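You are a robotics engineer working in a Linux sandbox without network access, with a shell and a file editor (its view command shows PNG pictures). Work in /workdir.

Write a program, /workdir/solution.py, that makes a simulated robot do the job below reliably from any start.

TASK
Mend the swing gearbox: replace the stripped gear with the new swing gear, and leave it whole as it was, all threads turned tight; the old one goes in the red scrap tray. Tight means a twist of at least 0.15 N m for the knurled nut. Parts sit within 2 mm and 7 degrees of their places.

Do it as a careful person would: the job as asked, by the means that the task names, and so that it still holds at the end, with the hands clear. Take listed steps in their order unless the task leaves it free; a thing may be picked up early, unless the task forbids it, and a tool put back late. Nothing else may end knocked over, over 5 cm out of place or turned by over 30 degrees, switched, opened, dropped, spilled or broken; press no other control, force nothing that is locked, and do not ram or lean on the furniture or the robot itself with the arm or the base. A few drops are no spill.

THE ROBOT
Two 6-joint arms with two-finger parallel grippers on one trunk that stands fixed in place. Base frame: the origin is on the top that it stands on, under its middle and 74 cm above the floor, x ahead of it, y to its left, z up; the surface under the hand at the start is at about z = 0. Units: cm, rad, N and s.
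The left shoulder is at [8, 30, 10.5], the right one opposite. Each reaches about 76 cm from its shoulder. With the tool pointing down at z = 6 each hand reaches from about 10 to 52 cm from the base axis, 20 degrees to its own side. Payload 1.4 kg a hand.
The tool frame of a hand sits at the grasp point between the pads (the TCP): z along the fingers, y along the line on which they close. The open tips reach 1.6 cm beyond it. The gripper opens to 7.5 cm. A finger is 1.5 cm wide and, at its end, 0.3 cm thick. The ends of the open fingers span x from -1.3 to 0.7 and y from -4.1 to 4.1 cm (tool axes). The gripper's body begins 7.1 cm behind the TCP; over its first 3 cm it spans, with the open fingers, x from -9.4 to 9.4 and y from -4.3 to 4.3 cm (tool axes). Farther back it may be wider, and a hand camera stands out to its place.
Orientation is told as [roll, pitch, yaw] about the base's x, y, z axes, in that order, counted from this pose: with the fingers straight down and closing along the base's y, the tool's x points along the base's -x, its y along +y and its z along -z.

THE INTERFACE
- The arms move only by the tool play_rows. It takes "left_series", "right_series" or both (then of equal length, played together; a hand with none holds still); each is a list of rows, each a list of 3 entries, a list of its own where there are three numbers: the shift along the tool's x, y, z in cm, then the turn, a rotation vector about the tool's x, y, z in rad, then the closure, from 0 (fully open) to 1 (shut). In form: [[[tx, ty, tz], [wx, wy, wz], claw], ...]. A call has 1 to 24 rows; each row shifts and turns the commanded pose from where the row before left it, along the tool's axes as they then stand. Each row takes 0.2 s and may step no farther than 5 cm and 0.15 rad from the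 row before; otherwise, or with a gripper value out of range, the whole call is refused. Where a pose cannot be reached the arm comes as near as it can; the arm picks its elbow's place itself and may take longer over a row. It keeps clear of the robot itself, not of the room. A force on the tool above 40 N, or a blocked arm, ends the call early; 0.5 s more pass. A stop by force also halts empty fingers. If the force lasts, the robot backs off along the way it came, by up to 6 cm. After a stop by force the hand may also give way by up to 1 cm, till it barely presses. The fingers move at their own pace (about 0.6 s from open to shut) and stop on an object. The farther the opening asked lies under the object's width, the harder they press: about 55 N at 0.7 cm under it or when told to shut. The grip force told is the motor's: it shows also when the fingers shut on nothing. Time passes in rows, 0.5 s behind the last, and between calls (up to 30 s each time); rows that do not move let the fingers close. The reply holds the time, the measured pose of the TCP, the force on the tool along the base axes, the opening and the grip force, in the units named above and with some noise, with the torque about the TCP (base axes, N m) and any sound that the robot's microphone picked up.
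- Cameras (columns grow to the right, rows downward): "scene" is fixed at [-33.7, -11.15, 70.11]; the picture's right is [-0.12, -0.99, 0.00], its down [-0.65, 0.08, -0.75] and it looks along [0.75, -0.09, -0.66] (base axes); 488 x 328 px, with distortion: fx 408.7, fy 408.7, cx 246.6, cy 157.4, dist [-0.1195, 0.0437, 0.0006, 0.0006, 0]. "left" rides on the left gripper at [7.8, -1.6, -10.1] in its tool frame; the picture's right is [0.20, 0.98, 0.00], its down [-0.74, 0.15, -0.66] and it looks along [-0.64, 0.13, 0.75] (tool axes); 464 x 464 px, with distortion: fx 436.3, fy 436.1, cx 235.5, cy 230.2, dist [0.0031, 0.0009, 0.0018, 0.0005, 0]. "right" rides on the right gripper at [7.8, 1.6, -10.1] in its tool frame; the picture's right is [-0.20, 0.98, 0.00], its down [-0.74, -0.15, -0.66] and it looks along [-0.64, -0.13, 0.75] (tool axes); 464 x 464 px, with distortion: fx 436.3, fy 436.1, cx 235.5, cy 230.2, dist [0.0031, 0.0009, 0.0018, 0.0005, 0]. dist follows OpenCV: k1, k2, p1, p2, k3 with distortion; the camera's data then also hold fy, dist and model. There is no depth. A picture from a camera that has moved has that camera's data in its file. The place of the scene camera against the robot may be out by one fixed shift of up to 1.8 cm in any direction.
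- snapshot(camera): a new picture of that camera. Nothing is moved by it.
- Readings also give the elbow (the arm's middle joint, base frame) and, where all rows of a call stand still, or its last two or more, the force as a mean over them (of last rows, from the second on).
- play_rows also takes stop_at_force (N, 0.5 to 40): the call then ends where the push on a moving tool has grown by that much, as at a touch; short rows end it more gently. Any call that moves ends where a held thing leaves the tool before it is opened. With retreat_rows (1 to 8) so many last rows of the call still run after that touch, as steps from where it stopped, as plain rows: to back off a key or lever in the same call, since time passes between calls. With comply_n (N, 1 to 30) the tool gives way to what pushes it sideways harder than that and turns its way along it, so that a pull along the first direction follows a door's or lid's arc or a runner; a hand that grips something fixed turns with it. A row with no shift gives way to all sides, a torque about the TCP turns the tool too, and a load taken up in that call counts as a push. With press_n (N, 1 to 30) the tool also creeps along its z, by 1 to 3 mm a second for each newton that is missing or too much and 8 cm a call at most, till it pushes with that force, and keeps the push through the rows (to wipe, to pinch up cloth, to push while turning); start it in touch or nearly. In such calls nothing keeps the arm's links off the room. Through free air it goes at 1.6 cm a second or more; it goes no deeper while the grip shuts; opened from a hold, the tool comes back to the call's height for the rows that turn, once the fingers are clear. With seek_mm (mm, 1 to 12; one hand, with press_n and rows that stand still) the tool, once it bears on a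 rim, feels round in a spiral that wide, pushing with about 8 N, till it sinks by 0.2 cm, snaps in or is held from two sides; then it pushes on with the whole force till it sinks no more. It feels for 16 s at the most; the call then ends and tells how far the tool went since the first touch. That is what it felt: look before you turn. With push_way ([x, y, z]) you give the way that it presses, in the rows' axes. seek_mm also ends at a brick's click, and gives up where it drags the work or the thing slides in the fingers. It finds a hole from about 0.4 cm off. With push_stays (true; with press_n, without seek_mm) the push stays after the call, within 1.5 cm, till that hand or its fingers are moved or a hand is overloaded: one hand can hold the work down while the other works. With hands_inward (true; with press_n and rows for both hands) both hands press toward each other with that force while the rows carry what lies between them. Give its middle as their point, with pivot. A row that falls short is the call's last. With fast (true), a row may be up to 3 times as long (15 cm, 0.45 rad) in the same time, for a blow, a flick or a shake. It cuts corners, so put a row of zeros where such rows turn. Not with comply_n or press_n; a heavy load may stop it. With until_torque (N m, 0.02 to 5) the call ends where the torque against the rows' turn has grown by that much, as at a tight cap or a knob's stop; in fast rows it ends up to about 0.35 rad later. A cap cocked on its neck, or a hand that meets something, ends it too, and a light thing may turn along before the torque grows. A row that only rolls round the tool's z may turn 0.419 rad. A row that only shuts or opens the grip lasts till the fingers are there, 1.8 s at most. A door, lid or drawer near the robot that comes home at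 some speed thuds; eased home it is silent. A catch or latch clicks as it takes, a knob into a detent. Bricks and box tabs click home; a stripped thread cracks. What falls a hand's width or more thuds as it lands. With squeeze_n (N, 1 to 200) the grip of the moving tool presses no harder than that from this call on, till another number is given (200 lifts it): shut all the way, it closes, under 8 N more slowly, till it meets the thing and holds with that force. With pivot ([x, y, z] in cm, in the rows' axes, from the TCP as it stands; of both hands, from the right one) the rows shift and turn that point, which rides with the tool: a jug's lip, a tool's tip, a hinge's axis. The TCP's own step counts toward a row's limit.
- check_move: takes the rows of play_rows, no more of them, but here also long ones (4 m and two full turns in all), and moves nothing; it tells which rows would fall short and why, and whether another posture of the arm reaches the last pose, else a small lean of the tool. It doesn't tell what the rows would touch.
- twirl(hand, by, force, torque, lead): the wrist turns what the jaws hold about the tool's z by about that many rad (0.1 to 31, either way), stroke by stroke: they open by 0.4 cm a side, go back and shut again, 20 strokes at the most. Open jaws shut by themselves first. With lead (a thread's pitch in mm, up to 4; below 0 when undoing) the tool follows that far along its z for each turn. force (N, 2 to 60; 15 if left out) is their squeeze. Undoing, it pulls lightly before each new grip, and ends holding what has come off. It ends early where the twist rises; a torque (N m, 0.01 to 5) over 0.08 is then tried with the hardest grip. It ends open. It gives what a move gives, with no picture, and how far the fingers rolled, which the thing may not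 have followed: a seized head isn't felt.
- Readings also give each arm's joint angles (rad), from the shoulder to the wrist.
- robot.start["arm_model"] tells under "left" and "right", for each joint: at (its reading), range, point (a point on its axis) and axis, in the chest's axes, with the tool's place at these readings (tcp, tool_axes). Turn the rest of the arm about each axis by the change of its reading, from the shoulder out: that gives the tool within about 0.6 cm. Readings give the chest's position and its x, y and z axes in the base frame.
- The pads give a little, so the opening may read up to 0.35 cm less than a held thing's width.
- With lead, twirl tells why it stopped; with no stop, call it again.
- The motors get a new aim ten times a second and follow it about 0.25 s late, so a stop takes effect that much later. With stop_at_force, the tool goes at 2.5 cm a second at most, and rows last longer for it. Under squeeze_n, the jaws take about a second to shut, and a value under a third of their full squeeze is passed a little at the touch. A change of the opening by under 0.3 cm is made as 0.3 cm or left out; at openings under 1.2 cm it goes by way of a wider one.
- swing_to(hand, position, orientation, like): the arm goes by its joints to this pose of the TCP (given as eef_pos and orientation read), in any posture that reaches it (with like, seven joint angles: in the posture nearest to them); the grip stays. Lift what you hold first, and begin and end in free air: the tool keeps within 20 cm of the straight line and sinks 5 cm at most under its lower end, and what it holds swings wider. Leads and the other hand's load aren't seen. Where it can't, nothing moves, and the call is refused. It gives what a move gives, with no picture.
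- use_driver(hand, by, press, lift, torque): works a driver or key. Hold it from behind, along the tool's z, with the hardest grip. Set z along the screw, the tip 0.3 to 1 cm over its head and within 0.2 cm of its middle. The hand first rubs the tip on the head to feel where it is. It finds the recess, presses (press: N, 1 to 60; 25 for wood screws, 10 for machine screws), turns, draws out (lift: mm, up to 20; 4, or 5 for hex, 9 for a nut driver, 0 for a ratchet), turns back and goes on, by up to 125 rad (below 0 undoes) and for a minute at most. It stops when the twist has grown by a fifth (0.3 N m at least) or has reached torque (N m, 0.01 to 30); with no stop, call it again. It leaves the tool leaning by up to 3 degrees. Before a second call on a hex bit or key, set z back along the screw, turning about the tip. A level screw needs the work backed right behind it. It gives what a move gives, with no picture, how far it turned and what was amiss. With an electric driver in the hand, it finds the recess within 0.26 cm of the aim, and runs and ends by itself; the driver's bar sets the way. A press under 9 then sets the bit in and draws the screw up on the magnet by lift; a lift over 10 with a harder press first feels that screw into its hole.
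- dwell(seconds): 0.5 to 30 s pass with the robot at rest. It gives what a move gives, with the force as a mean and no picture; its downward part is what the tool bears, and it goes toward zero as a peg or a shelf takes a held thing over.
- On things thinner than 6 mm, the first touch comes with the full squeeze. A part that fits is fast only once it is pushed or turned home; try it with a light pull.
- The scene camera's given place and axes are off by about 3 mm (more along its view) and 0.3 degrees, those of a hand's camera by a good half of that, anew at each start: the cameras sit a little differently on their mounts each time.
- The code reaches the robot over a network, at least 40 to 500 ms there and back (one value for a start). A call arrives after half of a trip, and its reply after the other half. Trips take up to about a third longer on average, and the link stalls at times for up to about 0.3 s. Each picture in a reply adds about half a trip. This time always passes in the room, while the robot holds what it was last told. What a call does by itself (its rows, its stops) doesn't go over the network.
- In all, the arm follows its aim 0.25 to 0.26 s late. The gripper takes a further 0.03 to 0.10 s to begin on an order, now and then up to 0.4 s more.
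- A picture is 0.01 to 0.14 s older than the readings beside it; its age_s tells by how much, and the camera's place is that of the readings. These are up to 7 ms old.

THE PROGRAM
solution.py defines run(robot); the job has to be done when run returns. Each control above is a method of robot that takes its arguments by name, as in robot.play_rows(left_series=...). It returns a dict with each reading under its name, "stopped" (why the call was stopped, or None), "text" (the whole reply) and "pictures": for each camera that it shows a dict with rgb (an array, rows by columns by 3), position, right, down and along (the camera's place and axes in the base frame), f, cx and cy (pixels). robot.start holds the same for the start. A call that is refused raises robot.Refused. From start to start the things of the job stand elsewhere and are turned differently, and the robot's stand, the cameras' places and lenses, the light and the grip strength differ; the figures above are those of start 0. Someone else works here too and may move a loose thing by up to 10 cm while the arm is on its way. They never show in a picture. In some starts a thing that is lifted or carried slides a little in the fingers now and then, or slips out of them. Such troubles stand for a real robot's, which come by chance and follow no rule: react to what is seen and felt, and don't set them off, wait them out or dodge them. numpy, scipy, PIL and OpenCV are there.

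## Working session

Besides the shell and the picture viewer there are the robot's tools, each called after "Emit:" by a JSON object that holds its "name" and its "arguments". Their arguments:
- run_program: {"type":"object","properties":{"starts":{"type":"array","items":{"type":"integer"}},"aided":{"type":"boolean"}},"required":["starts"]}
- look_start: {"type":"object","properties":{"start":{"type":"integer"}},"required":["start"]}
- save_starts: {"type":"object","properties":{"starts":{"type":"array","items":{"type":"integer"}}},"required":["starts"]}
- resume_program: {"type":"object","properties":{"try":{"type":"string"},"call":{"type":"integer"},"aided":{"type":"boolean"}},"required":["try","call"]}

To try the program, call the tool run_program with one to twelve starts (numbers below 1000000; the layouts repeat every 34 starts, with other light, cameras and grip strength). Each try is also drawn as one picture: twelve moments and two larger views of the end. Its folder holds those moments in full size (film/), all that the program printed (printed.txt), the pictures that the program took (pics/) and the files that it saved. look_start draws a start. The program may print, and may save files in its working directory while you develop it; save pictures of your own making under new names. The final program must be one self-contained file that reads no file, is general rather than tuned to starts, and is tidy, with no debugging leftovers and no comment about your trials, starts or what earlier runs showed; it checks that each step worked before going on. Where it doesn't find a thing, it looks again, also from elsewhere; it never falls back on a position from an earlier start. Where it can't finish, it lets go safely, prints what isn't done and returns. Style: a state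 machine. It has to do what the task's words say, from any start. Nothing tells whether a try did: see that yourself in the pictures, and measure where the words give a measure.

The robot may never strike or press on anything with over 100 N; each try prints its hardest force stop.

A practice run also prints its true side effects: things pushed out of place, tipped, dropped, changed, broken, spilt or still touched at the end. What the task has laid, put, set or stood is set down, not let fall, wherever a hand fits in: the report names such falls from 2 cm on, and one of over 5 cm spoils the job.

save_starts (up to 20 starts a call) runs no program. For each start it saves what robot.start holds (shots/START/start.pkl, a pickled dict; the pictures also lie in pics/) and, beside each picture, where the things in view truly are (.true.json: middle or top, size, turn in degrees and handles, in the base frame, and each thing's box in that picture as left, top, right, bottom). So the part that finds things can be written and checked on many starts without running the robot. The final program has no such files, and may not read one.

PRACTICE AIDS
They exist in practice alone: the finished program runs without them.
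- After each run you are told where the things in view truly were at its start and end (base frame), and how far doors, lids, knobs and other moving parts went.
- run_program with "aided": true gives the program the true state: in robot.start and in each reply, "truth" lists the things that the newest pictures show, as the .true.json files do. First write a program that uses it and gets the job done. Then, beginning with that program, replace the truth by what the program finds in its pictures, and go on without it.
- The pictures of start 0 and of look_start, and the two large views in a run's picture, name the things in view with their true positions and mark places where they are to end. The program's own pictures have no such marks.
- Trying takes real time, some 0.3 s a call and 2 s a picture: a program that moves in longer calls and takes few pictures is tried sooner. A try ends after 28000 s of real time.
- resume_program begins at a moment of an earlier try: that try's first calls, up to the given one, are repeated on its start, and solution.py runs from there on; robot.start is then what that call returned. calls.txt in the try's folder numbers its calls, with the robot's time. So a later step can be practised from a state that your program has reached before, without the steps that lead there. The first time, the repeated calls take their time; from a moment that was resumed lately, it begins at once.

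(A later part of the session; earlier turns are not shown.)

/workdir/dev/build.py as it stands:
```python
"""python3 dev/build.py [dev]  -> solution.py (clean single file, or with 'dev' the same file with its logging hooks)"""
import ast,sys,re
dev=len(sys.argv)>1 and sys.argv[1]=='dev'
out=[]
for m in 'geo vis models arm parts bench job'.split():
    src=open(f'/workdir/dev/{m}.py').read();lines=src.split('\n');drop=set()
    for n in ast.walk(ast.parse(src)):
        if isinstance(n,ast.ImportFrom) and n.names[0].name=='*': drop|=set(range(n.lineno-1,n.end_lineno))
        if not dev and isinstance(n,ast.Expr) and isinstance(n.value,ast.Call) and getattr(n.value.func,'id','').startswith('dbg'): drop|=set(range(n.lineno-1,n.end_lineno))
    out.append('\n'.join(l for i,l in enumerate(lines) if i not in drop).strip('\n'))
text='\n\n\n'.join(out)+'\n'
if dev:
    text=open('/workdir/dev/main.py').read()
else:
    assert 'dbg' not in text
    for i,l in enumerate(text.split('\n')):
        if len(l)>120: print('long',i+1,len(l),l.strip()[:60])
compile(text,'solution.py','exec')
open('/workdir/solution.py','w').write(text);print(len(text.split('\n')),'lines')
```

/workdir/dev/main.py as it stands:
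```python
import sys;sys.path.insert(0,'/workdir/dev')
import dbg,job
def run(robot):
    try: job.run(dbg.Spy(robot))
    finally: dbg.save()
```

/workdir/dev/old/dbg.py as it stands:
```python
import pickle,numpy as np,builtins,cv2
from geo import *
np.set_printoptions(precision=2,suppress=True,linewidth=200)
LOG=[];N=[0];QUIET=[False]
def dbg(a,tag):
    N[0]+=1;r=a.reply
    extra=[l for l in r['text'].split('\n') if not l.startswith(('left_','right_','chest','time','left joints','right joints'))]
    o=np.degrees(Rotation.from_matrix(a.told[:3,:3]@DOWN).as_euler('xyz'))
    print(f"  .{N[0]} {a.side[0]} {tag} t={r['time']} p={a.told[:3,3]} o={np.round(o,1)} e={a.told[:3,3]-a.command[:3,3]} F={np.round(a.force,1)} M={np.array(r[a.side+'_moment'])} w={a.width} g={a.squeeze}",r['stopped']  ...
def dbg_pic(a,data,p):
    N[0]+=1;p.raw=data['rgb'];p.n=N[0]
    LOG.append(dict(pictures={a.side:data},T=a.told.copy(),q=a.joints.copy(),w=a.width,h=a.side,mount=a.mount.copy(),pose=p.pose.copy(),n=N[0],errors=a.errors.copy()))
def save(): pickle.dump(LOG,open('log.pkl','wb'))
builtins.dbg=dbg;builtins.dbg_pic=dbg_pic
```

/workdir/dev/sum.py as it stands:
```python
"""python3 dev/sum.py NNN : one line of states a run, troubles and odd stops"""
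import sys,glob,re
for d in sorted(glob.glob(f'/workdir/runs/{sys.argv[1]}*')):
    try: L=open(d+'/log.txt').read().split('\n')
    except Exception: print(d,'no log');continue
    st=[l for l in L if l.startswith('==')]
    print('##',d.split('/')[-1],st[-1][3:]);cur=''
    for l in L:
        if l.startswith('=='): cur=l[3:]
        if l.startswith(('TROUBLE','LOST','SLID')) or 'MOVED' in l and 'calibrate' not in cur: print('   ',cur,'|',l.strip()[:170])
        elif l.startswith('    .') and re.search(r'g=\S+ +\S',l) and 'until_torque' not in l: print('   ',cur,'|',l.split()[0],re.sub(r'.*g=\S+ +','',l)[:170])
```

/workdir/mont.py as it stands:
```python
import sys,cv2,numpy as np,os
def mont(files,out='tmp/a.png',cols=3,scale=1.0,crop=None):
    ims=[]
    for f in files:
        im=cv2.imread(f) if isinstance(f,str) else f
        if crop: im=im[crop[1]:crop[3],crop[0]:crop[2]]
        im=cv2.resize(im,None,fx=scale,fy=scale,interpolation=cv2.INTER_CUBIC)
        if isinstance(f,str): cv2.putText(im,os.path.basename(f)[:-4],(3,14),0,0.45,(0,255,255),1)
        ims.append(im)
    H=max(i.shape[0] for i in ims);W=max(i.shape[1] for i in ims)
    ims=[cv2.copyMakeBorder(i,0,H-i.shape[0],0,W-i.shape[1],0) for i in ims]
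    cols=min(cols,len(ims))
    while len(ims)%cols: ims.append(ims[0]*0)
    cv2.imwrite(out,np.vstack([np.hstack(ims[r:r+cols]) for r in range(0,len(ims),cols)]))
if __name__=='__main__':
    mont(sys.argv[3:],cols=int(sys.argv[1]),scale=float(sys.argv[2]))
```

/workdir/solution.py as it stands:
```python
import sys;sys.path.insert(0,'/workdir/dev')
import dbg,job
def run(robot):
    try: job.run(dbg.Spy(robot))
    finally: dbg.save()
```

Emit:
{"name": "run_program", "arguments": {"starts": [153,156,159,160,161,162,163,164,165,132,133,135], "aided": true}}

```text
start 153: the program ran to its end; ended at 1216 s after 983 calls; force stops 0; side effects: none; picture: runs/038_start153/film.png
truly, at the start (base frame, cm): swing gear case middle [33.2, -3.6, 3.8], turned -53.0 degrees; new swing gear middle [14.6, 14.6, 1.5], turned -35.0 degrees; worm wheel middle [30.1, -4.2, 5.6], turned -53.0 degrees; gearbox cover middle [31.0, -5.3, 6.5], turned -53.0 degrees; knurled nut middle [27.6, -0.8, 7.0], turned -53.0 degrees; knurled nut middle [34.3, -9.8, 7.0], turned -53.0 degrees; scrap top [46.9, -21.0, 0.4], turned -56.0 degrees; red scrap tray middle [46.9, -21.0, 1.2], turned -56.0 degrees; blue spares tray middle [14.6, 14.6, 0.6], turned -35.0 degrees; gearbox leaflet middle [53.3, 15.8, 13.3], turned -47.0 degrees
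truly, at the end (base frame, cm): swing gear case middle [33.2, -3.6, 3.8], turned -53.0 degrees; worm wheel middle [30.1, -4.2, 5.6], turned -53.0 degrees; gearbox cover middle [31.0, -5.4, 6.4], turned -53.0 degrees; knurled nut middle [27.6, -0.8, 7.0], turned -46.0 degrees; knurled nut middle [34.3, -9.8, 7.0], turned -14.0 degrees; stripped gear middle [47.2, -20.1, 1.5], turned -92.0 degrees; scrap top [46.9, -21.0, 0.4], turned -56.0 degrees; blue spares tray middle [14.6, 14.6, 0.6], turned -35.0 degrees; red scrap tray middle [46.9, -21.0, 1.2], turned -56.0 degrees; gearbox leaflet middle [53.3, 15.8, 13.3], turned -47.0 degrees
The gearbox is mended.

start 156: the program ran to its end; ended at 1248 s after 948 calls; force stops 0; side effects: none; picture: runs/038_start156/film.png
truly, at the start (base frame, cm): swing gear case middle [38.5, 16.5, 3.8], turned -137.0 degrees; new swing gear middle [55.9, 37.2, 1.5], turned -109.0 degrees; worm wheel middle [37.6, 19.5, 5.6], turned -137.0 degrees; gearbox cover middle [36.6, 18.6, 6.5], turned -137.0 degrees; knurled nut middle [40.7, 22.4, 7.0], turned -137.0 degrees; knurled nut middle [32.5, 14.8, 7.0], turned -137.0 degrees; scrap top [22.4, 2.2, 0.4], turned -128.0 degrees; blue spares tray middle [55.9, 37.2, 0.6], turned -109.0 degrees; gearbox leaflet middle [55.8, -0.1, 13.3], turned -135.0 degrees; red scrap tray middle [22.4, 2.2, 1.2], turned -128.0 degrees
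truly, at the end (base frame, cm): swing gear case middle [38.5, 16.5, 3.8], turned -137.0 degrees; worm wheel middle [37.6, 19.5, 5.6], turned -137.0 degrees; gearbox cover middle [36.6, 18.6, 6.4], turned -137.0 degrees; knurled nut middle [40.7, 22.4, 7.0], turned 173.0 degrees; knurled nut middle [32.5, 14.7, 7.0], turned -155.0 degrees; stripped gear middle [22.3, 1.9, 1.5], turned -165.0 degrees; scrap top [22.4, 2.2, 0.4], turned -128.0 degrees; red scrap tray middle [22.4, 2.2, 1.2], turned -128.0 degrees; blue spares tray middle [55.9, 37.2, 0.6], turned -109.0 degrees
The gearbox is mended.

start 159: the program ran to its end; ended at 597 s after 423 calls; force stops 0; side effects: none; picture: runs/038_start159/film.png
truly, at the start (base frame, cm): swing gear case middle [33.7, -11.7, 3.8], turned -65.0 degrees; new swing gear middle [10.8, 8.4, 1.5], turned -45.0 degrees; gearbox cover middle [31.1, -12.9, 6.5], turned -65.0 degrees; knurled nut middle [28.8, -7.8, 7.0], turned -65.0 degrees; knurled nut middle [33.5, -18.0, 7.0], turned -65.0 degrees; scrap top [48.7, -28.1, 0.4], turned -50.0 degrees; red scrap tray middle [48.7, -28.1, 1.2], turned -50.0 degrees; gearbox leaflet middle [52.3, 9.3, 13.3], turned -46.0 degrees; blue spares tray middle [10.8, 8.4, 0.6], turned -45.0 degrees
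truly, at the end (base frame, cm): swing gear case middle [33.7, -11.7, 3.8], turned -66.0 degrees; new swing gear middle [10.8, 8.4, 1.5], turned -45.0 degrees; gearbox cover middle [31.1, -12.9, 6.5], turned -66.0 degrees; knurled nut middle [30.3, -8.6, 7.0], turned -156.0 degrees; knurled nut middle [20.9, -13.2, 0.7], turned 65.0 degrees; scrap top [48.7, -28.1, 0.4], turned -50.0 degrees; blue spares tray middle [10.8, 8.4, 0.6], turned -45.0 degrees; red scrap tray middle [48.7, -28.1, 1.2], turned -50.0 degrees; gearbox leaflet middle [52.3, 9.3, 13.3], turned -46.0 degrees
put_aside: the right arm was stopped: stopped in row 8 (right hand): the held thing left the tool; the commanded pose is now the measured one
approach: the second nut is not to be seen
approach: the second nut is not to be seen
approach: the second nut is not to be seen
approach: the second nut is not to be seen
approach: the second nut is not to be seen
approach: the second nut is not to be seen
approach: the second nut is not to be seen
Not done: the second nut is yet to be put on the table.
Not done: the cover is yet to be put on the table.
Not done: the worm wheel is yet to be put on the table.
Not done: the stripped gear is yet to be put in the scrap tray.
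Not done: the new gear is yet to be put in its place.
Not done: the worm wheel is yet to be put in its place.
Not done: the cover is yet to be put in its place.
Not done: the second nut is yet to be put in its place and turned tight.
Not done: the first nut is yet to be put in its place and turned tight.

start 160: the program ran to its end; ended at 1143 s after 989 calls; force stops 0; side effects: none; picture: runs/038_start160/film.png
truly, at the start (base frame, cm): swing gear case middle [29.9, 18.6, 3.8], turned -100.0 degrees; new swing gear middle [29.8, 38.8, 1.5], turned -103.0 degrees; worm wheel middle [27.3, 20.4, 5.6], turned -100.0 degrees; gearbox cover middle [27.1, 19.1, 6.5], turned -100.0 degrees; knurled nut middle [28.1, 24.6, 7.0], turned -100.0 degrees; knurled nut middle [26.1, 13.5, 7.0], turned -100.0 degrees; scrap top [29.4, -10.1, 0.4], turned -71.0 degrees; blue spares tray middle [29.8, 38.8, 0.6], turned -103.0 degrees; gearbox leaflet middle [58.3, 18.4, 13.3], turned -95.0 degrees; red scrap tray middle [29.4, -10.1, 1.2], turned -71.0 degrees
truly, at the end (base frame, cm): swing gear case middle [29.8, 18.6, 3.8], turned -100.0 degrees; worm wheel middle [27.3, 20.4, 5.6], turned -100.0 degrees; gearbox cover middle [27.0, 19.1, 6.4], turned -100.0 degrees; knurled nut middle [28.1, 24.6, 7.0], turned -92.0 degrees; knurled nut middle [26.1, 13.5, 7.0], turned -115.0 degrees; stripped gear middle [29.6, -12.7, 1.5], turned -150.0 degrees; blue spares tray middle [29.8, 38.8, 0.6], turned -103.0 degrees; red scrap tray middle [29.4, -10.1, 1.2], turned -71.0 degrees
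grasp: the left arm was stopped: stopped in row 2 (left hand): the held thing left the tool; the commanded pose is now the measured one
The gearbox is mended.

start 161: the program ran to its end; ended at 1283 s after 984 calls; force stops 0; side effects: none; picture: runs/038_start161/film.png
truly, at the start (base frame, cm): swing gear case middle [23.2, -8.7, 3.8], turned -76.0 degrees; new swing gear middle [32.4, 13.6, 1.5], turned -88.0 degrees; gearbox cover middle [20.5, -9.4, 6.5], turned -76.0 degrees; knurled nut middle [19.1, -4.0, 7.0], turned -76.0 degrees; knurled nut middle [21.9, -14.8, 7.0], turned -76.0 degrees; scrap top [34.7, -32.6, 0.4], turned -93.0 degrees; red scrap tray middle [34.7, -32.6, 1.2], turned -93.0 degrees; blue spares tray middle [32.4, 13.6, 0.6], turned -88.0 degrees; gearbox leaflet middle [62.2, -6.8, 13.3], turned -92.0 degrees
truly, at the end (base frame, cm): swing gear case middle [23.2, -8.7, 3.8], turned -76.0 degrees; new swing gear middle [20.9, -10.9, 4.1], turned -90.0 degrees; worm wheel middle [20.2, -8.1, 5.6], turned -75.0 degrees; gearbox cover middle [20.5, -9.5, 6.4], turned -76.0 degrees; knurled nut middle [19.1, -4.0, 7.0], turned -73.0 degrees; knurled nut middle [21.9, -14.9, 7.0], turned -46.0 degrees; stripped gear middle [35.3, -31.3, 1.5], turned -137.0 degrees; scrap top [34.7, -32.6, 0.4], turned -93.0 degrees; red scrap tray middle [34.7, -32.6, 1.2], turned -93.0 degrees; blue spares tray middle [32.4, 13.6, 0.6], turned -88.0 degrees
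grasp: the worm wheel is not where it was
The gearbox is mended.

start 162: the program ran to its end; ended at 1203 s after 944 calls; force stops 0; side effects: none; picture: runs/038_start162/film.png
truly, at the start (base frame, cm): swing gear case middle [31.7, -14.7, 3.8], turned -28.0 degrees; new swing gear middle [20.3, 3.7, 1.5], turned -72.0 degrees; worm wheel middle [29.2, -16.6, 5.6], turned -28.0 degrees; gearbox cover middle [30.4, -17.2, 6.5], turned -28.0 degrees; knurled nut middle [25.5, -14.6, 7.0], turned -28.0 degrees; knurled nut middle [35.4, -19.9, 7.0], turned -28.0 degrees; scrap top [54.0, -25.7, 0.4], turned -37.0 degrees; red scrap tray middle [54.0, -25.7, 1.2], turned -37.0 degrees; gearbox leaflet middle [56.4, 5.7, 13.3], turned -34.0 degrees; blue spares tray middle [20.3, 3.7, 0.6], turned -72.0 degrees
truly, at the end (base frame, cm): swing gear case middle [31.7, -14.7, 3.8], turned -28.0 degrees; worm wheel middle [29.2, -16.5, 5.6], turned -28.0 degrees; gearbox cover middle [30.4, -17.3, 6.4], turned -28.0 degrees; knurled nut middle [25.5, -14.6, 7.0], turned -18.0 degrees; knurled nut middle [35.3, -19.9, 7.0], turned 13.0 degrees; stripped gear middle [54.5, -24.7, 1.5], turned -72.0 degrees; scrap top [54.0, -25.7, 0.4], turned -37.0 degrees; blue spares tray middle [20.3, 3.7, 0.6], turned -72.0 degrees; red scrap tray middle [54.0, -25.7, 1.2], turned -37.0 degrees
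The gearbox is mended.

start 163: the program ran to its end; ended at 1380 s after 1016 calls; force stops 0; side effects: none; picture: runs/038_start163/film.png
truly, at the start (base frame, cm): swing gear case middle [22.8, -8.2, 3.8], turned -111.0 degrees; new swing gear middle [32.7, 14.1, 1.5], turned -109.0 degrees; gearbox cover middle [20.1, -7.2, 6.5], turned -111.0 degrees; knurled nut middle [22.1, -1.9, 7.0], turned -111.0 degrees; knurled nut middle [18.2, -12.4, 7.0], turned -111.0 degrees; scrap top [32.4, -30.8, 0.4], turned -67.0 degrees; red scrap tray middle [32.4, -30.8, 1.2], turned -67.0 degrees; blue spares tray middle [32.7, 14.1, 0.6], turned -109.0 degrees; gearbox leaflet middle [60.8, -8.2, 13.3], turned -98.0 degrees
truly, at the end (base frame, cm): swing gear case middle [22.7, -8.2, 3.8], turned -110.0 degrees; worm wheel middle [20.5, -5.9, 5.6], turned -110.0 degrees; gearbox cover middle [20.0, -7.2, 6.4], turned -110.0 degrees; knurled nut middle [22.0, -2.0, 7.0], turned -138.0 degrees; knurled nut middle [18.1, -12.5, 7.0], turned -80.0 degrees; stripped gear middle [33.0, -30.9, 1.5], turned -174.0 degrees; scrap top [32.4, -30.8, 0.4], turned -67.0 degrees; red scrap tray middle [32.4, -30.8, 1.2], turned -67.0 degrees; blue spares tray middle [32.7, 14.1, 0.6], turned -109.0 degrees
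The gearbox is mended.

start 164: the program ran to its end; ended at 1213 s after 924 calls; force stops 0; side effects: none; picture: runs/038_start164/film.png
truly, at the start (base frame, cm): swing gear case middle [39.3, 18.6, 3.8], turned -161.0 degrees; new swing gear middle [56.2, 36.7, 1.5], turned -113.0 degrees; worm wheel middle [39.7, 21.7, 5.6], turned -161.0 degrees; gearbox cover middle [38.4, 21.2, 6.5], turned -161.0 degrees; knurled nut middle [43.7, 23.1, 7.0], turned -161.0 degrees; knurled nut middle [33.1, 19.4, 7.0], turned -161.0 degrees; scrap top [23.4, 3.1, 0.4], turned -114.0 degrees; blue spares tray middle [56.2, 36.7, 0.6], turned -113.0 degrees; red scrap tray middle [23.4, 3.1, 1.2], turned -114.0 degrees; gearbox leaflet middle [57.7, -2.3, 13.3], turned -134.0 degrees
truly, at the end (base frame, cm): swing gear case middle [39.3, 18.6, 3.8], turned -161.0 degrees; worm wheel middle [39.7, 21.7, 5.6], turned -160.0 degrees; gearbox cover middle [38.3, 21.3, 6.4], turned -161.0 degrees; knurled nut middle [43.7, 23.1, 7.0], turned -161.0 degrees; knurled nut middle [33.1, 19.4, 7.0], turned -114.0 degrees; stripped gear middle [23.5, 3.1, 1.5], turned 155.0 degrees; scrap top [23.4, 3.1, 0.4], turned -114.0 degrees; red scrap tray middle [23.4, 3.1, 1.2], turned -114.0 degrees; blue spares tray middle [56.2, 36.7, 0.6], turned -113.0 degrees
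The gearbox is mended.

start 165: the program ran to its end; ended at 1159 s after 979 calls; force stops 0; side effects: none; picture: runs/038_start165/film.png
truly, at the start (base frame, cm): swing gear case middle [24.1, -0.2, 3.8], turned -53.0 degrees; new swing gear middle [12.9, 14.4, 1.5], turned -40.0 degrees; worm wheel middle [21.1, -0.8, 5.6], turned -53.0 degrees; gearbox cover middle [21.9, -1.9, 6.5], turned -53.0 degrees; knurled nut middle [18.5, 2.6, 7.0], turned -53.0 degrees; knurled nut middle [25.2, -6.4, 7.0], turned -53.0 degrees; scrap top [49.3, -18.4, 0.4], turned -69.0 degrees; red scrap tray middle [49.3, -18.4, 1.2], turned -69.0 degrees; blue spares tray middle [12.9, 14.4, 0.6], turned -40.0 degrees; gearbox leaflet middle [49.1, 13.4, 13.3], turned -53.0 degrees
truly, at the end (base frame, cm): swing gear case middle [24.1, -0.2, 3.8], turned -53.0 degrees; worm wheel middle [21.0, -0.8, 5.6], turned -53.0 degrees; gearbox cover middle [21.9, -1.9, 6.4], turned -53.0 degrees; knurled nut middle [18.5, 2.6, 7.0], turned -40.0 degrees; knurled nut middle [25.2, -6.4, 7.0], turned -22.0 degrees; stripped gear middle [49.3, -19.0, 1.5], turned -93.0 degrees; scrap top [49.3, -18.4, 0.4], turned -69.0 degrees; blue spares tray middle [12.9, 14.4, 0.6], turned -40.0 degrees; gearbox leaflet middle [49.1, 13.4, 13.3], turned -53.0 degrees; red scrap tray middle [49.3, -18.4, 1.2], turned -69.0 degrees
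grasp: the new gear is not where it was
The gearbox is mended.

start 132: the program ran to its end; ended at 1317 s after 966 calls; force stops 0; side effects: none; picture: runs/038_start132/film.png
truly, at the start (base frame, cm): swing gear case middle [34.5, 19.9, 3.8], turned -115.0 degrees; new swing gear middle [56.8, 37.9, 1.5], turned -139.0 degrees; gearbox cover middle [32.0, 21.0, 6.5], turned -115.0 degrees; knurled nut middle [34.3, 26.1, 7.0], turned -115.0 degrees; knurled nut middle [29.6, 16.0, 7.0], turned -115.0 degrees; scrap top [19.6, 2.4, 0.4], turned -137.0 degrees; blue spares tray middle [56.8, 37.9, 0.6], turned -139.0 degrees; gearbox leaflet middle [55.3, 0.2, 13.3], turned -143.0 degrees; red scrap tray middle [19.6, 2.4, 1.2], turned -137.0 degrees
truly, at the end (base frame, cm): swing gear case middle [34.5, 19.9, 3.8], turned -115.0 degrees; worm wheel middle [32.5, 22.3, 5.6], turned -115.0 degrees; gearbox cover middle [31.8, 21.0, 6.4], turned -115.0 degrees; knurled nut middle [34.3, 26.1, 7.0], turned -111.0 degrees; knurled nut middle [29.6, 16.0, 7.0], turned -58.0 degrees; stripped gear middle [19.0, 2.2, 1.5], turned -172.0 degrees; scrap top [19.6, 2.4, 0.4], turned -137.0 degrees; red scrap tray middle [19.6, 2.4, 1.2], turned -137.0 degrees; blue spares tray middle [56.8, 37.9, 0.6], turned -139.0 degrees
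The gearbox is mended.

start 133: the program ran to its end; ended at 1323 s after 923 calls; force stops 0; side effects: none; picture: runs/038_start133/film.png
truly, at the start (base frame, cm): swing gear case middle [20.2, 6.7, 3.8], turned -117.0 degrees; new swing gear middle [27.8, 29.1, 1.5], turned -80.0 degrees; worm wheel middle [18.3, 9.2, 5.6], turned -117.0 degrees; gearbox cover middle [17.7, 8.0, 6.5], turned -117.0 degrees; knurled nut middle [20.3, 12.9, 7.0], turned -117.0 degrees; knurled nut middle [15.1, 3.0, 7.0], turned -117.0 degrees; scrap top [29.0, -15.1, 0.4], turned -105.0 degrees; blue spares tray middle [27.8, 29.1, 0.6], turned -80.0 degrees; red scrap tray middle [29.0, -15.1, 1.2], turned -105.0 degrees; gearbox leaflet middle [54.2, 7.7, 13.3], turned -100.0 degrees
truly, at the end (base frame, cm): swing gear case middle [20.2, 6.7, 3.8], turned -117.0 degrees; worm wheel middle [18.4, 9.2, 5.6], turned -117.0 degrees; gearbox cover middle [17.6, 7.9, 6.4], turned -117.0 degrees; knurled nut middle [20.3, 12.9, 7.0], turned -110.0 degrees; knurled nut middle [15.1, 3.0, 7.0], turned -57.0 degrees; stripped gear middle [28.2, -15.5, 1.5], turned -137.0 degrees; scrap top [29.0, -15.2, 0.4], turned -105.0 degrees; blue spares tray middle [27.8, 29.1, 0.6], turned -80.0 degrees; red scrap tray middle [29.0, -15.2, 1.2], turned -105.0 degrees
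The gearbox is mended.

start 135: the program ran to its end; ended at 1147 s after 956 calls; force stops 0; side effects: none; picture: runs/038_start135/film.png
truly, at the start (base frame, cm): swing gear case middle [23.4, 19.6, 3.8], turned -81.0 degrees; new swing gear middle [26.3, 40.4, 1.5], turned -110.0 degrees; worm wheel middle [20.4, 20.5, 5.6], turned -81.0 degrees; gearbox cover middle [20.7, 19.1, 6.5], turned -81.0 degrees; knurled nut middle [19.8, 24.7, 7.0], turned -81.0 degrees; knurled nut middle [21.5, 13.6, 7.0], turned -81.0 degrees; scrap top [23.1, -7.5, 0.4], turned -76.0 degrees; blue spares tray middle [26.3, 40.4, 0.6], turned -110.0 degrees; gearbox leaflet middle [49.3, 16.8, 13.3], turned -79.0 degrees; red scrap tray middle [23.1, -7.5, 1.2], turned -76.0 degrees
truly, at the end (base frame, cm): swing gear case middle [23.4, 19.6, 3.8], turned -81.0 degrees; worm wheel middle [20.4, 20.5, 5.6], turned -81.0 degrees; gearbox cover middle [20.7, 19.1, 6.4], turned -81.0 degrees; knurled nut middle [19.8, 24.7, 7.0], turned -84.0 degrees; knurled nut middle [21.5, 13.6, 7.0], turned -25.0 degrees; stripped gear middle [22.9, -7.7, 1.5], turned -141.0 degrees; scrap top [23.1, -7.5, 0.4], turned -76.0 degrees; blue spares tray middle [26.3, 40.4, 0.6], turned -110.0 degrees; red scrap tray middle [23.1, -7.5, 1.2], turned -76.0 degrees; gearbox leaflet middle [49.3, 16.8, 13.3], turned -79.0 degrees
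grasp: the cover is not where it was
The gearbox is mended.
```

```bash
cd /workdir && python3 dev/build.py && cp solution.py tmp/solution_038.py; python3 dev/sum.py 038 | cut -c1-220; grep -n -B28 -A22 "left the tool" runs/038_start159/log.txt | head -70 | cut -c1-220
```

```text
long 1277 122 """What a tool pose costs: for its roll, of which each failu
1647 lines
## 038_start132 withdraw (call 963, t=1311.9)
## 038_start133 withdraw (call 920, t=1317.8)
## 038_start135 withdraw (call 953, t=1142.8)
    grasp cover (call 464, t=579.0) | TROUBLE the cover is not where it was
    insert cover (call 497, t=626.1) | .498 the left upper arm leant on something, up to 6 N
    insert cover (call 497, t=626.1) | .500 the left upper arm leant on something, up to 5 N
## 038_start153 withdraw (call 980, t=1209.8)
## 038_start156 withdraw (call 945, t=1243.1)
## 038_start159 withdraw second nut (call 420, t=590.6)
    put_aside second nut (call 276, t=407.4) | .277 stopped in row 8 (right hand): the held thing left the tool; the commanded pose is now the measured one stopped in row 8 (right hand): the held thing left the tool; the
    put_aside second nut (call 276, t=407.4) | TROUBLE the right arm was stopped: stopped in row 8 (right hand): the held thing left the tool; the commanded pose is now the measured one
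    recover second nut (call 277, t=411.1) | LOST
    approach second nut (call 285, t=420.9) | TROUBLE the second nut is not to be seen
    approach second nut (call 305, t=446.5) | TROUBLE the second nut is not to be seen
    approach second nut (call 325, t=472.1) | TROUBLE the second nut is not to be seen
    approach second nut (call 345, t=496.7) | TROUBLE the second nut is not to be seen
    approach second nut (call 365, t=521.8) | TROUBLE the second nut is not to be seen
    approach second nut (call 385, t=547.3) | TROUBLE the second nut is not to be seen
    approach second nut (call 405, t=572.6) | TROUBLE the second nut is not to be seen
## 038_start160 withdraw (call 986, t=1139.2)
    grasp cover (call 282, t=384.0) | .284 stopped in row 2 (left hand): the held thing left the tool; the commanded pose is now the measured one stopped in row 2 (left hand): the held thing left the tool; the com
    grasp cover (call 282, t=384.0) | TROUBLE the left arm was stopped: stopped in row 2 (left hand): the held thing left the tool; the commanded pose is now the measured one
## 038_start161 withdraw (call 981, t=1276.3)
    grasp worm wheel (call 472, t=636.5) | TROUBLE the worm wheel is not where it was
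## 038_start162 withdraw (call 941, t=1198.2)
## 038_start163 withdraw (call 1013, t=1374.3)
    put_aside second nut (call 265, t=411.9) | SLID 0.57 0.78 [-0.03 -0.06 -0.34  0.03 -0.02 -0.  ]
## 038_start164 withdraw (call 921, t=1208.5)
## 038_start165 withdraw (call 975, t=1152.1)
    scrap stripped gear (call 375, t=470.6) | SLID 0.52 0.79 [ 0.02  0.01 -0.3   0.   -0.   -0.04]
    grasp new gear (call 397, t=497.7) | TROUBLE the new gear is not where it was
    insert new gear (call 445, t=551.6) | SLID 0.61 0.79 [-0.1  -0.01 -0.07 -0.02  0.07 -0.08]
304-  #257 second nut place 0.73 [-5.61 -0.01  6.68] [-0. -0.] -0
305-    .258 r1  t=382.4 p=[28.9  -7.67 10.13] s=[-116.   -0.    0.] e=[ 0.06 -0.06 -0.01] F=[ 1. -1.  0.] Mz=0.0 w=3.13 g=0.1 
306-    .259 r2  t=383.6 p=[29.01 -7.72  9.06] s=[-116.    0.    1.] e=[ 0.07 -0.04  0.16] F=[-0.  0.  1.] Mz=-0.01 w=3.13 g=0.1 
307-    .260 r1  t=384.4 p=[28.93 -7.64  8.92] s=[-116.    0.    0.] e=[0.05 0.01 0.14] F=[-0. -0. -0.] Mz=-0.01 w=3.13 g=0.1 
308-    .261 r1 {'squeeze_n': 25} t=385.8 p=[28.96 -7.68  8.85] s=[-116.    0.    1.] e=[ 0.08 -0.03  0.07] F=[ 1.  1. -1.] Mz=0.01 w=2.2 g=21.3 
309-    .262 r15 {'fast': True} t=389.5 p=[28.82 -7.83  8.92] s=[116.   0.   1.] e=[0.03 0.01 0.18] F=[2. 3. 3.] Mz=-0.07 w=2.2 g=20.8 
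310-    .263 r1  t=390.4 p=[28.79 -7.98  8.94] s=[116.   0.   1.] e=[-0.   -0.14 -0.68] F=[-2. -2. -5.] Mz=-0.01 w=2.17 g=20.5 
311-pull 0.02
312-    .264 r1  t=391.3 p=[28.9  -7.92  8.92] s=[116.   0.   1.] e=[ 0.11 -0.08 -0.02] F=[-1. -1. -2.] Mz=-0.03 w=2.17 g=21.2 
313-    .265 r1  t=392.9 p=[28.88 -7.89  8.92] s=[116.   0.   1.] e=[ 0.09 -0.05 -0.02] F=[ 0.  1. -0.] Mz=-0.02 w=3.07 g=0.1 
314-    .266 r2  t=394.0 p=[28.84 -7.89 10.33] s=[116.  -0.   1.] e=[ 0.05 -0.05 -0.19] F=[ 0. -1. -2.] Mz=-0.01 w=3.07 g=0.0 
315-    .267 r12 {'fast': True} t=397.1 p=[28.86 -7.68 10.63] s=[-116.   -0.    1.] e=[-0.02 -0.03  0.02] F=[3. 0. 0.] Mz=0.06 w=3.07 g=0.1 
316-  #268 box 0.80/194 d=[-0.05  0.    0.  ] [ 0.1 -0.   0.1] z=0.02 tilt=0.1 
317-  #268 second nut place 0.68 [-5.6  -0.01  6.74] [-0. -0.] -0
318-    .269 r1  t=398.5 p=[28.98 -7.78 10.29] s=[-116.    0.    1.] e=[ 0.07 -0.15  0.05] F=[2. 3. 1.] Mz=-0.02 w=3.07 g=0.1 
319-    .270 r2  t=399.6 p=[28.9  -7.65  9.21] s=[-116.    0.    1.] e=[-0.   -0.    0.24] F=[-1. -0.  0.] Mz=-0.02 w=3.07 g=0.1 
320-    .271 r1  t=400.5 p=[28.87 -7.66  8.97] s=[-116.    0.    1.] e=[-0.03 -0.02  0.19] F=[ 0. -1.  1.] Mz=0.02 w=3.07 g=0.1 
321-    .272 r1 {'squeeze_n': 25} t=401.9 p=[28.94 -7.7   8.91] s=[-116.    0.    0.] e=[ 0.04 -0.06  0.13] F=[ 1. -0.  1.] Mz=0.03 w=2.17 g=21.3 
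322-    .273 r15 {'fast': True} t=405.6 p=[28.77 -7.88  8.94] s=[116.   0.   1.] e=[ 0.07 -0.05  0.2 ] F=[-1. -1.  0.] Mz=-0.05 w=2.17 g=20.8 
323-    .274 r1  t=406.5 p=[28.69 -8.02  9.42] s=[116.  -0.   1.] e=[-0.01 -0.18 -0.22] F=[ 0.  0. -0.] Mz=-0.04 w=2.17 g=20.9 
324-pull 0.48
325-== lift second nut (call 274, t=406.5)
326-    .275 r1  t=407.4 p=[28.7  -8.06  9.71] s=[116.  -0.   1.] e=[ 0.01 -0.22 -0.29] F=[-1.  0. -1.] Mz=0.0 w=2.17 g=21.0 
327-== deliver second nut (call 275, t=407.4)
328-  #276 second nut hand 0.79 [ 0.01 -0.03  2.15] [0.1 0.2] 175
329-== put_aside second nut (call 276, t=407.4)
330-spot [ 25. -23.   0.] [-34.41   0.03   0.24]
331-sync [  4.   2. -14.   8.  -2.   7.]
332:    .277 r24  t=411.1 p=[ 27.41 -12.31  12.27] s=[70.  0.  1.] e=[1.71 7.35 0.11] F=[0. 0. 0.] Mz=0.03 w=0.0 g=30.2 stopped in row 8 (right hand): the held thing left the tool; the commanded pose is now the measured 
333:TROUBLE the right arm was stopped: stopped in row 8 (right hand): the held thing left the tool; the commanded pose is now the measured one
334-== recover second nut (call 277, t=411.1)
335-    .278 r1  t=412.4 p=[ 27.37 -12.26  12.27] s=[70.  0.  1.] e=[-0.04  0.05  0.  ] F=[-1.  1.  1.] Mz=0.07 w=7.48 g=0.0 
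336-LOST
337-    .281 r1  t=415.7 p=[ 27.4  -12.31  12.27] s=[70.  0.  1.] e=[-0.01  0.    0.  ] F=[0. 0. 0.] Mz=-0.02 w=3.1 g=0.1 
338-    .282 r1  t=416.6 p=[ 27.4  -12.31  12.27] s=[70.  0.  1.] e=[0. 0. 0.] F=[ 0. -0. -0.] Mz=0.02 w=3.1 g=0.0 
339-    .283 r2  t=417.7 p=[ 27.37 -12.34  13.36] s=[70. -0.  1.] e=[-0.03 -0.03 -0.11] F=[-1. -1. -2.] Mz=-0.02 w=3.1 g=0.2 
340-    .284 r12  t=420.9 p=[ 27.37 -15.54  14.01] s=[-2.  0.  1.] e=[0.06 0.09 0.  ] F=[0. 0. 1.] Mz=-0.02 w=3.1 g=0.2 
341-  #285 box 0.85/235 d=[ 0.28 -0.08 -0.03] [-0.  -0.2  0. ] z=-0.01 tilt=0.0 
342-== approach second nut (call 285, t=420.9)
343-    .286 r1  t=422.5 p=[ 27.36 -15.54  14.01] s=[-2.  0.  1.] e=[0.05 0.09 0.  ] F=[0. 0. 1.] Mz=-0.01 w=7.51 g=0.0 
344-    .287 r3  t=423.8 p=[ 23.94 -15.    12.1 ] s=[-2.  0.  1.] e=[-0.03 -0.05  0.1 ] F=[3. 1. 1.] Mz=-0.01 w=7.51 g=0.1 
345-  #288 box 0.82/260 d=[-0.17  0.02 -0.01] [ 0.  -0.1  0.2] z=-0.01 tilt=0.1 
346-  #288 second nut table 0.00 [ 26.97 -12.53  -0.02] [-0.1 -0. ] -0
347-    .289 r5  t=426.5 p=[ 17.91 -19.95  12.04] s=[-3.  0.  1.] e=[0.14 0.07 0.03] F=[ 0. -0. -0.] Mz=-0.01 w=7.51 g=0.0 
348-  #290 box 0.78/248 d=[ 0.08 -0.08  0.02] [-0.1 -0.1 -0.1] z=0.01 tilt=0.2 
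349-  #290 second nut table 0.00 [ 26.85 -12.48  -0.04] [-0.1 -0. ] -0
350-    .291 r4  t=428.9 p=[ 24.5  -21.73  11.93] s=[-3. -0.  1.] e=[-0.17  0.01 -0.07] F=[-2. -0. -2.] Mz=0.0 w=7.51 g=0.0 
351-  #292 box 0.93/151 d=[ 0.07 -0.2  -0.15] [-0.3  0.2 -0. ] z=-0.08 tilt=0.2 
352-  #292 second nut table 0.00 [ 27.74 -12.19   0.01] [0. 0.] 0
353-    .293 r5  t=431.5 p=[ 31.01 -16.95  12.02] s=[-2. -0.  1.] e=[0.05 0.05 0.07] F=[-1. -1. -0.] Mz=0.01 w=7.51 g=0.1 
354-  #294 box 0.84/213 d=[-0.16  0.13  0.17] [0.1 0.1 0.3] z=0.06 tilt=0.2 
355-  #294 second nut table 0.00 [ 27.38 -12.37  -0.01] [-0. -0.] -0
```

```bash
cd /workdir && grep -n -B22 -A12 "left the tool" runs/038_start160/log.txt | head -40 | cut -c1-220; echo; grep -n -B14 -A8 "leant" runs/038_start135/log.txt | cut -c1-250; grep -l leant runs/*/log.txt; cat dev/show.py dev/crop.py
```

```text
322-spot [25.  6.  0.] [ 0.02 -0.01 -0.15]
323-sync [ 4. -8. -8.  8.  7. 12.]
324-    .267 l24  t=369.2 p=[25.46 13.75 11.85] s=[32. -5.  2.] e=[-0.1   0.06 -0.23] F=[-2.  1. -1.] Mz=0.04 w=2.18 g=26.0 
325-    .268 l15  t=372.7 p=[24.69  7.99  5.6 ] s=[-7. -4.  2.] e=[-0.07  0.01 -0.  ] F=[ 0.  0. -0.] Mz=0.02 w=2.18 g=25.7 
326-  #269 second nut hand 0.83 [-0.07  0.01  2.06] [ 0.2 -0.2] 152
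327-    .270 l3  t=374.0 p=[24.65  8.01  3.02] s=[-7. -4.  2.] e=[-0.14  0.05 -0.08] F=[0. 0. 0.] Mz=0.04 w=2.18 g=26.8 
328-    .271 l1  t=374.8 p=[24.63  7.98  2.97] s=[-7. -5.  2.] e=[-0.27  0.07 -0.2 ] F=[ 2. -3. -0.] Mz=-0.04 w=2.18 g=26.0 
329-    .272 l1  t=375.5 p=[24.74  8.01  2.95] s=[-7. -4.  2.] e=[-0.29  0.12 -0.32] F=[-0. -0. -1.] Mz=0.02 w=2.18 g=26.6 
330-    .273 l1  t=376.3 p=[24.78  8.    2.98] s=[-7. -4.  2.] e=[-0.29  0.15 -0.41] F=[-0. -0. -1.] Mz=0.01 w=2.18 g=26.1 
331-    .274 l2  t=377.3 p=[24.85  7.88  2.87] s=[-7. -4.  2.] e=[-0.22  0.06 -0.22] F=[-1. -0. -0.] Mz=0.03 w=2.18 g=25.9 
332-    .275 l2  t=378.2 p=[24.86  7.88  2.72] s=[-7. -4.  2.] e=[-0.18  0.01 -0.07] F=[ 3. -2. -0.] Mz=-0.03 w=2.18 g=26.5 
333-    .276 l2  t=379.2 p=[24.91  7.92  2.43] s=[-7. -4.  2.] e=[-0.08  0.   -0.06] F=[-0. -0.  2.] Mz=0.02 w=2.18 g=26.3 
334-    .277 l2  t=380.2 p=[24.87  7.88  2.42] s=[-7. -4.  2.] e=[-0.05 -0.06  0.23] F=[-1. -0.  3.] Mz=-0.03 w=2.18 g=25.6 
335-    .278 l2  t=381.1 p=[24.86  7.88  2.41] s=[-7. -4.  2.] e=[-0.01 -0.11  0.52] F=[ 1. -1.  6.] Mz=-0.01 w=2.18 g=25.9 
336-    .279 l2  t=382.1 p=[24.85  7.86  2.39] s=[-7. -3.  2.] e=[ 0.03 -0.18  0.8 ] F=[ 1. -2.  8.] Mz=0.01 w=2.18 g=26.1 
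337-    .280 l1  t=383.1 p=[24.8   7.93  1.89] s=[-7. -4.  2.] e=[-0.02 -0.11  0.3 ] F=[ 1. -1.  3.] Mz=0.02 w=3.07 g=0.0 
338-    .281 l2  t=384.0 p=[24.64  8.1   3.21] s=[-7. -4.  2.] e=[-0.19  0.07 -0.33] F=[ 0. -0. -1.] Mz=-0.01 w=3.07 g=0.0 
339-  #282 second nut table 0.81 [25.18  5.75  0.12] [-0. -0.] -23
340-== next_step second nut (call 282, t=384.0)
341-== approach cover (call 282, t=384.0)
342-== grasp cover (call 282, t=384.0)
343-    .283 l1  t=385.2 p=[24.75  8.18  3.32] s=[-7. -4.  2.] e=[-0.08  0.15 -0.22] F=[-0. -2.  0.] Mz=0.04 w=2.11 g=14.6 
344:    .284 l16  t=386.1 p=[24.76  8.08  6.33] s=[-7. -4.  2.] e=[ -3.1  -10.64  -5.7 ] F=[-0.  1. -1.] Mz=0.03 w=1.86 g=0.0 stopped in row 2 (left hand): the held thing left the tool; the commanded pose is now the meas
345:TROUBLE the left arm was stopped: stopped in row 2 (left hand): the held thing left the tool; the commanded pose is now the measured one
346-== recover cover (call 284, t=386.1)
347-    .285 l1  t=386.8 p=[24.76  8.06  6.31] s=[-7. -4.  2.] e=[ 0.   -0.02 -0.02] F=[ 0.  1. -1.] Mz=0.02 w=1.86 g=0.1 
348-    .286 l1  t=387.6 p=[24.76  8.06  6.31] s=[-7. -4.  2.] e=[ 0.    0.   -0.02] F=[-0. -1.  0.] Mz=-0.01 w=1.86 g=0.0 
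349-    .287 l2  t=388.5 p=[24.7   8.13  7.28] s=[-7. -5.  2.] e=[-0.06  0.08 -0.23] F=[ 1. -1. -1.] Mz=-0.03 w=1.86 g=0.1 
350-    .288 l2  t=389.5 p=[24.81  8.11  8.49] s=[-7. -5.  2.] e=[ 0.11 -0.01  0.01] F=[ 0. -0. -1.] Mz=0.02 w=1.86 g=0.1 
351-    .289 l2  t=390.4 p=[24.82  8.18  9.82] s=[-7. -5.  2.] e=[0.01 0.08 0.13] F=[-1.  1. -1.] Mz=-0.01 w=1.86 g=0.0 
352-    .290 l2  t=391.4 p=[24.81  8.12 10.92] s=[-7. -5.  2.] e=[-0.01 -0.05 -0.1 ] F=[-0.  0.  0.] Mz=0.0 w=1.86 g=0.0 
353-    .291 l9  t=393.8 p=[23.61 22.7  14.16] s=[-8. -4.  2.] e=[ 0.05 -0.09  0.07] F=[-0. -0.  0.] Mz=0.02 w=1.86 g=0.2 
354-  #292 box 0.91/271 d=[ 0.05 -0.03 -0.02] [ 0.2 -0.2  0.1] z=-0.02 tilt=0.2 
355-== approach cover (call 292, t=393.8)
356-== grasp cover (call 292, t=393.8)
357-    .293 l1  t=394.8 p=[23.61 22.7  14.15] s=[-8. -4.  2.] e=[ 0.05 -0.09  0.06] F=[ 0. -0.  1.] Mz=0.0 w=1.86 g=0.1 

619-line_up [ 0.02 -0.02  0.03] [-0.13  0.18  0.04]
620-    .489 l2  t=619.5 p=[42.21 48.65  3.83] s=[-27.  -0.  -1.] e=[ 0.1  -0.01  0.39] F=[-1.  0.  1.] Mz=0.03 w=1.97 g=0.1 
621-    .490 l2  t=620.5 p=[42.15 48.65  3.11] s=[-27.  -1.  -1.] e=[ 0.08 -0.01  0.27] F=[1. 2. 0.] Mz=0.01 w=1.97 g=0.2 
622-    .491 l2  t=621.5 p=[42.07 48.71  2.68] s=[-27.  -1.  -1.] e=[-0.    0.06  0.31] F=[-4. -1. -1.] Mz=0.0 w=1.97 g=0.1 
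623-    .492 l1  t=622.2 p=[42.21 48.58  2.68] s=[-27.  -0.  -1.] e=[ 0.07 -0.01  0.38] F=[-1.  0.  1.] Mz=-0.04 w=1.97 g=0.1 
624-    .493 l1  t=623.0 p=[42.19 48.65  2.57] s=[-28.  -0.  -0.] e=[0.1  0.01 0.34] F=[1. 1. 0.] Mz=0.03 w=1.97 g=0.1 
625-  #494 cover table 0.91 [40.87 48.41  0.16] [ 0.  -0.2] 4
626-line_up [ 0.    0.03 -0.01] [ 0.11  0.13 -0.26]
627-    .495 l1 {'squeeze_n': 45} t=624.5 p=[42.12 48.66  2.55] s=[-28.  -1.  -0.] e=[0.03 0.02 0.32] F=[0. 1. 2.] Mz=0.01 w=0.29 g=56.3 
628-== lift cover (call 495, t=624.5)
629-    .496 l5  t=626.1 p=[42.12 48.61  4.44] s=[-28.  -1.  -0.] e=[ 0.03 -0.03 -0.11] F=[ 2.  0. -0.] Mz=0.0 w=0.29 g=56.3 
630-== deliver cover (call 496, t=626.1)
631-  #497 cover hand 0.95 [1.15 0.03 2.58] [0.1 0.1] 180
632-== insert cover (call 497, t=626.1)
633:    .498 l22  t=631.4 p=[17.26 23.86 15.68] s=[-8. 19. -0.] e=[ 2.7  -1.17  0.83] F=[ 5. -2.  5.] Mz=-0.05 w=0.29 g=55.9  the left upper arm leant on something, up to 6 N
634-  #499 cover hand 0.95 [1.15 0.02 2.6 ] [-0.1  0. ] -180
635-  #499 box 0.86/114 d=[ 0.   -0.19 -0.09] [-0.3 -0.2  0. ] z=-0.06 tilt=0.3 
636-sync [  5.   4.  23. 106. -14.  20.]
637:    .500 l8  t=634.0 p=[18.42 19.22 11.45] s=[-43.  -7.  -2.] e=[-2.57  1.46 -1.23] F=[-1.  1. -1.] Mz=0.03 w=0.29 g=56.1  the left upper arm leant on something, up to 5 N
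638-  #501 cover hand 0.94 [1.14 0.03 2.59] [0. 0.] -180
639-  #501 box 0.87/109 d=[0.02 0.07 0.14] [ 0.  -0.1 -0.1] z=0.06 tilt=0.3 
640-sync [-13.  10. -75. -40.  34. -22.]
641-    .502 l2  t=635.2 p=[20.43 17.84 11.75] s=[-45.  -1.  -2.] e=[-0.63  0.07  0.02] F=[-0. -0. -1.] Mz=0.01 w=0.29 g=56.1 
642-    .503 l1  t=636.0 p=[20.5  17.72 11.51] s=[-45.  -1.  -2.] e=[-0.56 -0.04  0.18] F=[ 0. -0.  0.] Mz=0.01 w=0.29 g=55.7 
643-    .504 l1  t=636.8 p=[20.85 17.83 11.3 ] s=[-46.  -1.  -1.] e=[-0.66  0.03  0.1 ] F=[ 0. -2.  0.] Mz=0.06 w=0.29 g=56.6 
644-    .505 l1  t=637.6 p=[20.93 17.77 11.27] s=[-46.  -1.  -1.] e=[-0.59  0.02  0.01] F=[ 0. -1.  0.] Mz=0.03 w=0.29 g=55.2 
645-    .506 l1  t=638.4 p=[20.93 17.77 11.27] s=[-46.  -1.  -1.] e=[-0.6   0.03 -0.04] F=[ 1. -0.  0.] Mz=-0.02 w=0.29 g=55.7 
runs/038_start135/log.txt
"""python3 dev/show.py run_folder n1 n2 ... [-k scale] [-o] : logged pictures with their fits"""
import sys,pickle,glob
sys.path.insert(0,'/workdir/dev');sys.path.insert(0,'/workdir')
import dbg
from parts import *
from tool import overlay
from mont import mont
def recs(run): return {r['n']:r for r in pickle.load(open(glob.glob(f'/workdir/runs/{run}*/log.pkl')[0],'rb'))}
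def pic(r):
    raw=cv2.imdecode(r['png'],1);p=Picture({**r['data'],'rgb':raw});p.raw=raw;p.pose=r['pose']
    p.screens=[b@r['mount'] for b in finger_bodies(r['w'])];return p
SH={'nut':nut_shape,'cover':cover_shape,'wheel':lambda:make_wheel().outline(),'gear':lambda:make_gear('',2.18).outline()}
if __name__=='__main__':
    a=sys.argv[1:];k=1;plain='-p' in a
    if plain: a.remove('-p')
    if '-k' in a: i=a.index('-k');k=int(a[i+1]);del a[i:i+2]
    R=recs(a[0]);ims=[]
    for n in a[1:]:
        r=R[min(R,key=lambda m:abs(m-int(n)))];p=pic(r);items=[]
        for f in ([] if plain else r['fits']):
            if f[0]=='box':
                shut=any(q[0]=='cover' and q[1]==SEAT for q in f[2])
                items.append((Shape(stand_shape(),case_shape() if shut else open_case_shape()),f[1]))
            else: items.append((SH[f[0].split()[-1]](),f[1]))
        im=overlay(p,items,k);cv2.putText(im,f"{r['n']} {r['state']}",(3,14),0,0.45,(0,255,255),1);ims.append(im)
    mont(ims,out='/workdir/tmp/a.png',cols=3 if k==1 else 2)
"""python3 dev/crop.py part run:n run:n ... [-o] : crops round a part's fit (gamma-brightened), -o with overlay"""
import sys;sys.path.insert(0,'/workdir/dev');sys.path.insert(0,'/workdir')
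from show import *
def crop(p,T,top,half=2.6,size=380,shape=None,gamma=0.6):
    c=apply(T,(0,0,top/2));u=p.pixels(c[None])[0];h=half*p.focal[0]/c[2];k=size/(2*h)
    M=np.array([[k,0,size/2-k*u[0]],[0,k,size/2-k*u[1]]])
    im=cv2.warpAffine((255*(p.raw[...,::-1]/255.)**gamma).astype(np.uint8),M,(size,size),flags=cv2.INTER_CUBIC)
    if shape is not None:
        P,W,S,_=p.in_view(shape,T)
        if len(P):
            px,n,_=p.normals(apply(T,P),W@T[:3,:3].T);o,cl=p.offsets(px,n,S,3)
            for v,oo,cc in zip(px,o,cl):
                cv2.circle(im,tuple(np.round((M[:,:2]@v+M[:,2])*8).astype(int)),10,(0,255,0) if abs(oo)<0.8 and cc>0.3 else (0,255,255) if abs(oo)<0.8 else (0,0,255),-1,cv2.LINE_AA,3)
    return im
if __name__=='__main__':
    a=sys.argv[1:];ov='-o' in a
    if ov: a.remove('-o')
    part={'wheel':make_wheel(),'gear':make_gear('',2.18),'nut':make_nut('',0),'cover':make_cover()}[a[0]];ims=[];C={}
    for it in a[1:]:
        run,n=it.split(':');R=C.setdefault(run,None) or recs(run);C[run]=R;r=R[int(n)];p=pic(r)
        f=[f for f in r["fits"] if f[0].endswith(a[0])][-1]
        sh=Shape(part.shape).teeth(*part.teeth) if part.teeth else part.shape
        im=crop(p,f[1],part.top,max(part.radius+0.5,part.top/2) if not part.fin else 7,shape=sh if ov else None);cv2.putText(im,f"{it} {f[2]:.2f}",(3,14),0,0.45,(0,255,255),1);ims.append(im)
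    mont(ims,out='/workdir/tmp/a.png',cols=4)
```

```bash
cd /workdir && python3 dev/show.py 038_start159 276 279 285 288 292 294 -p
```

```text
(no output)
```

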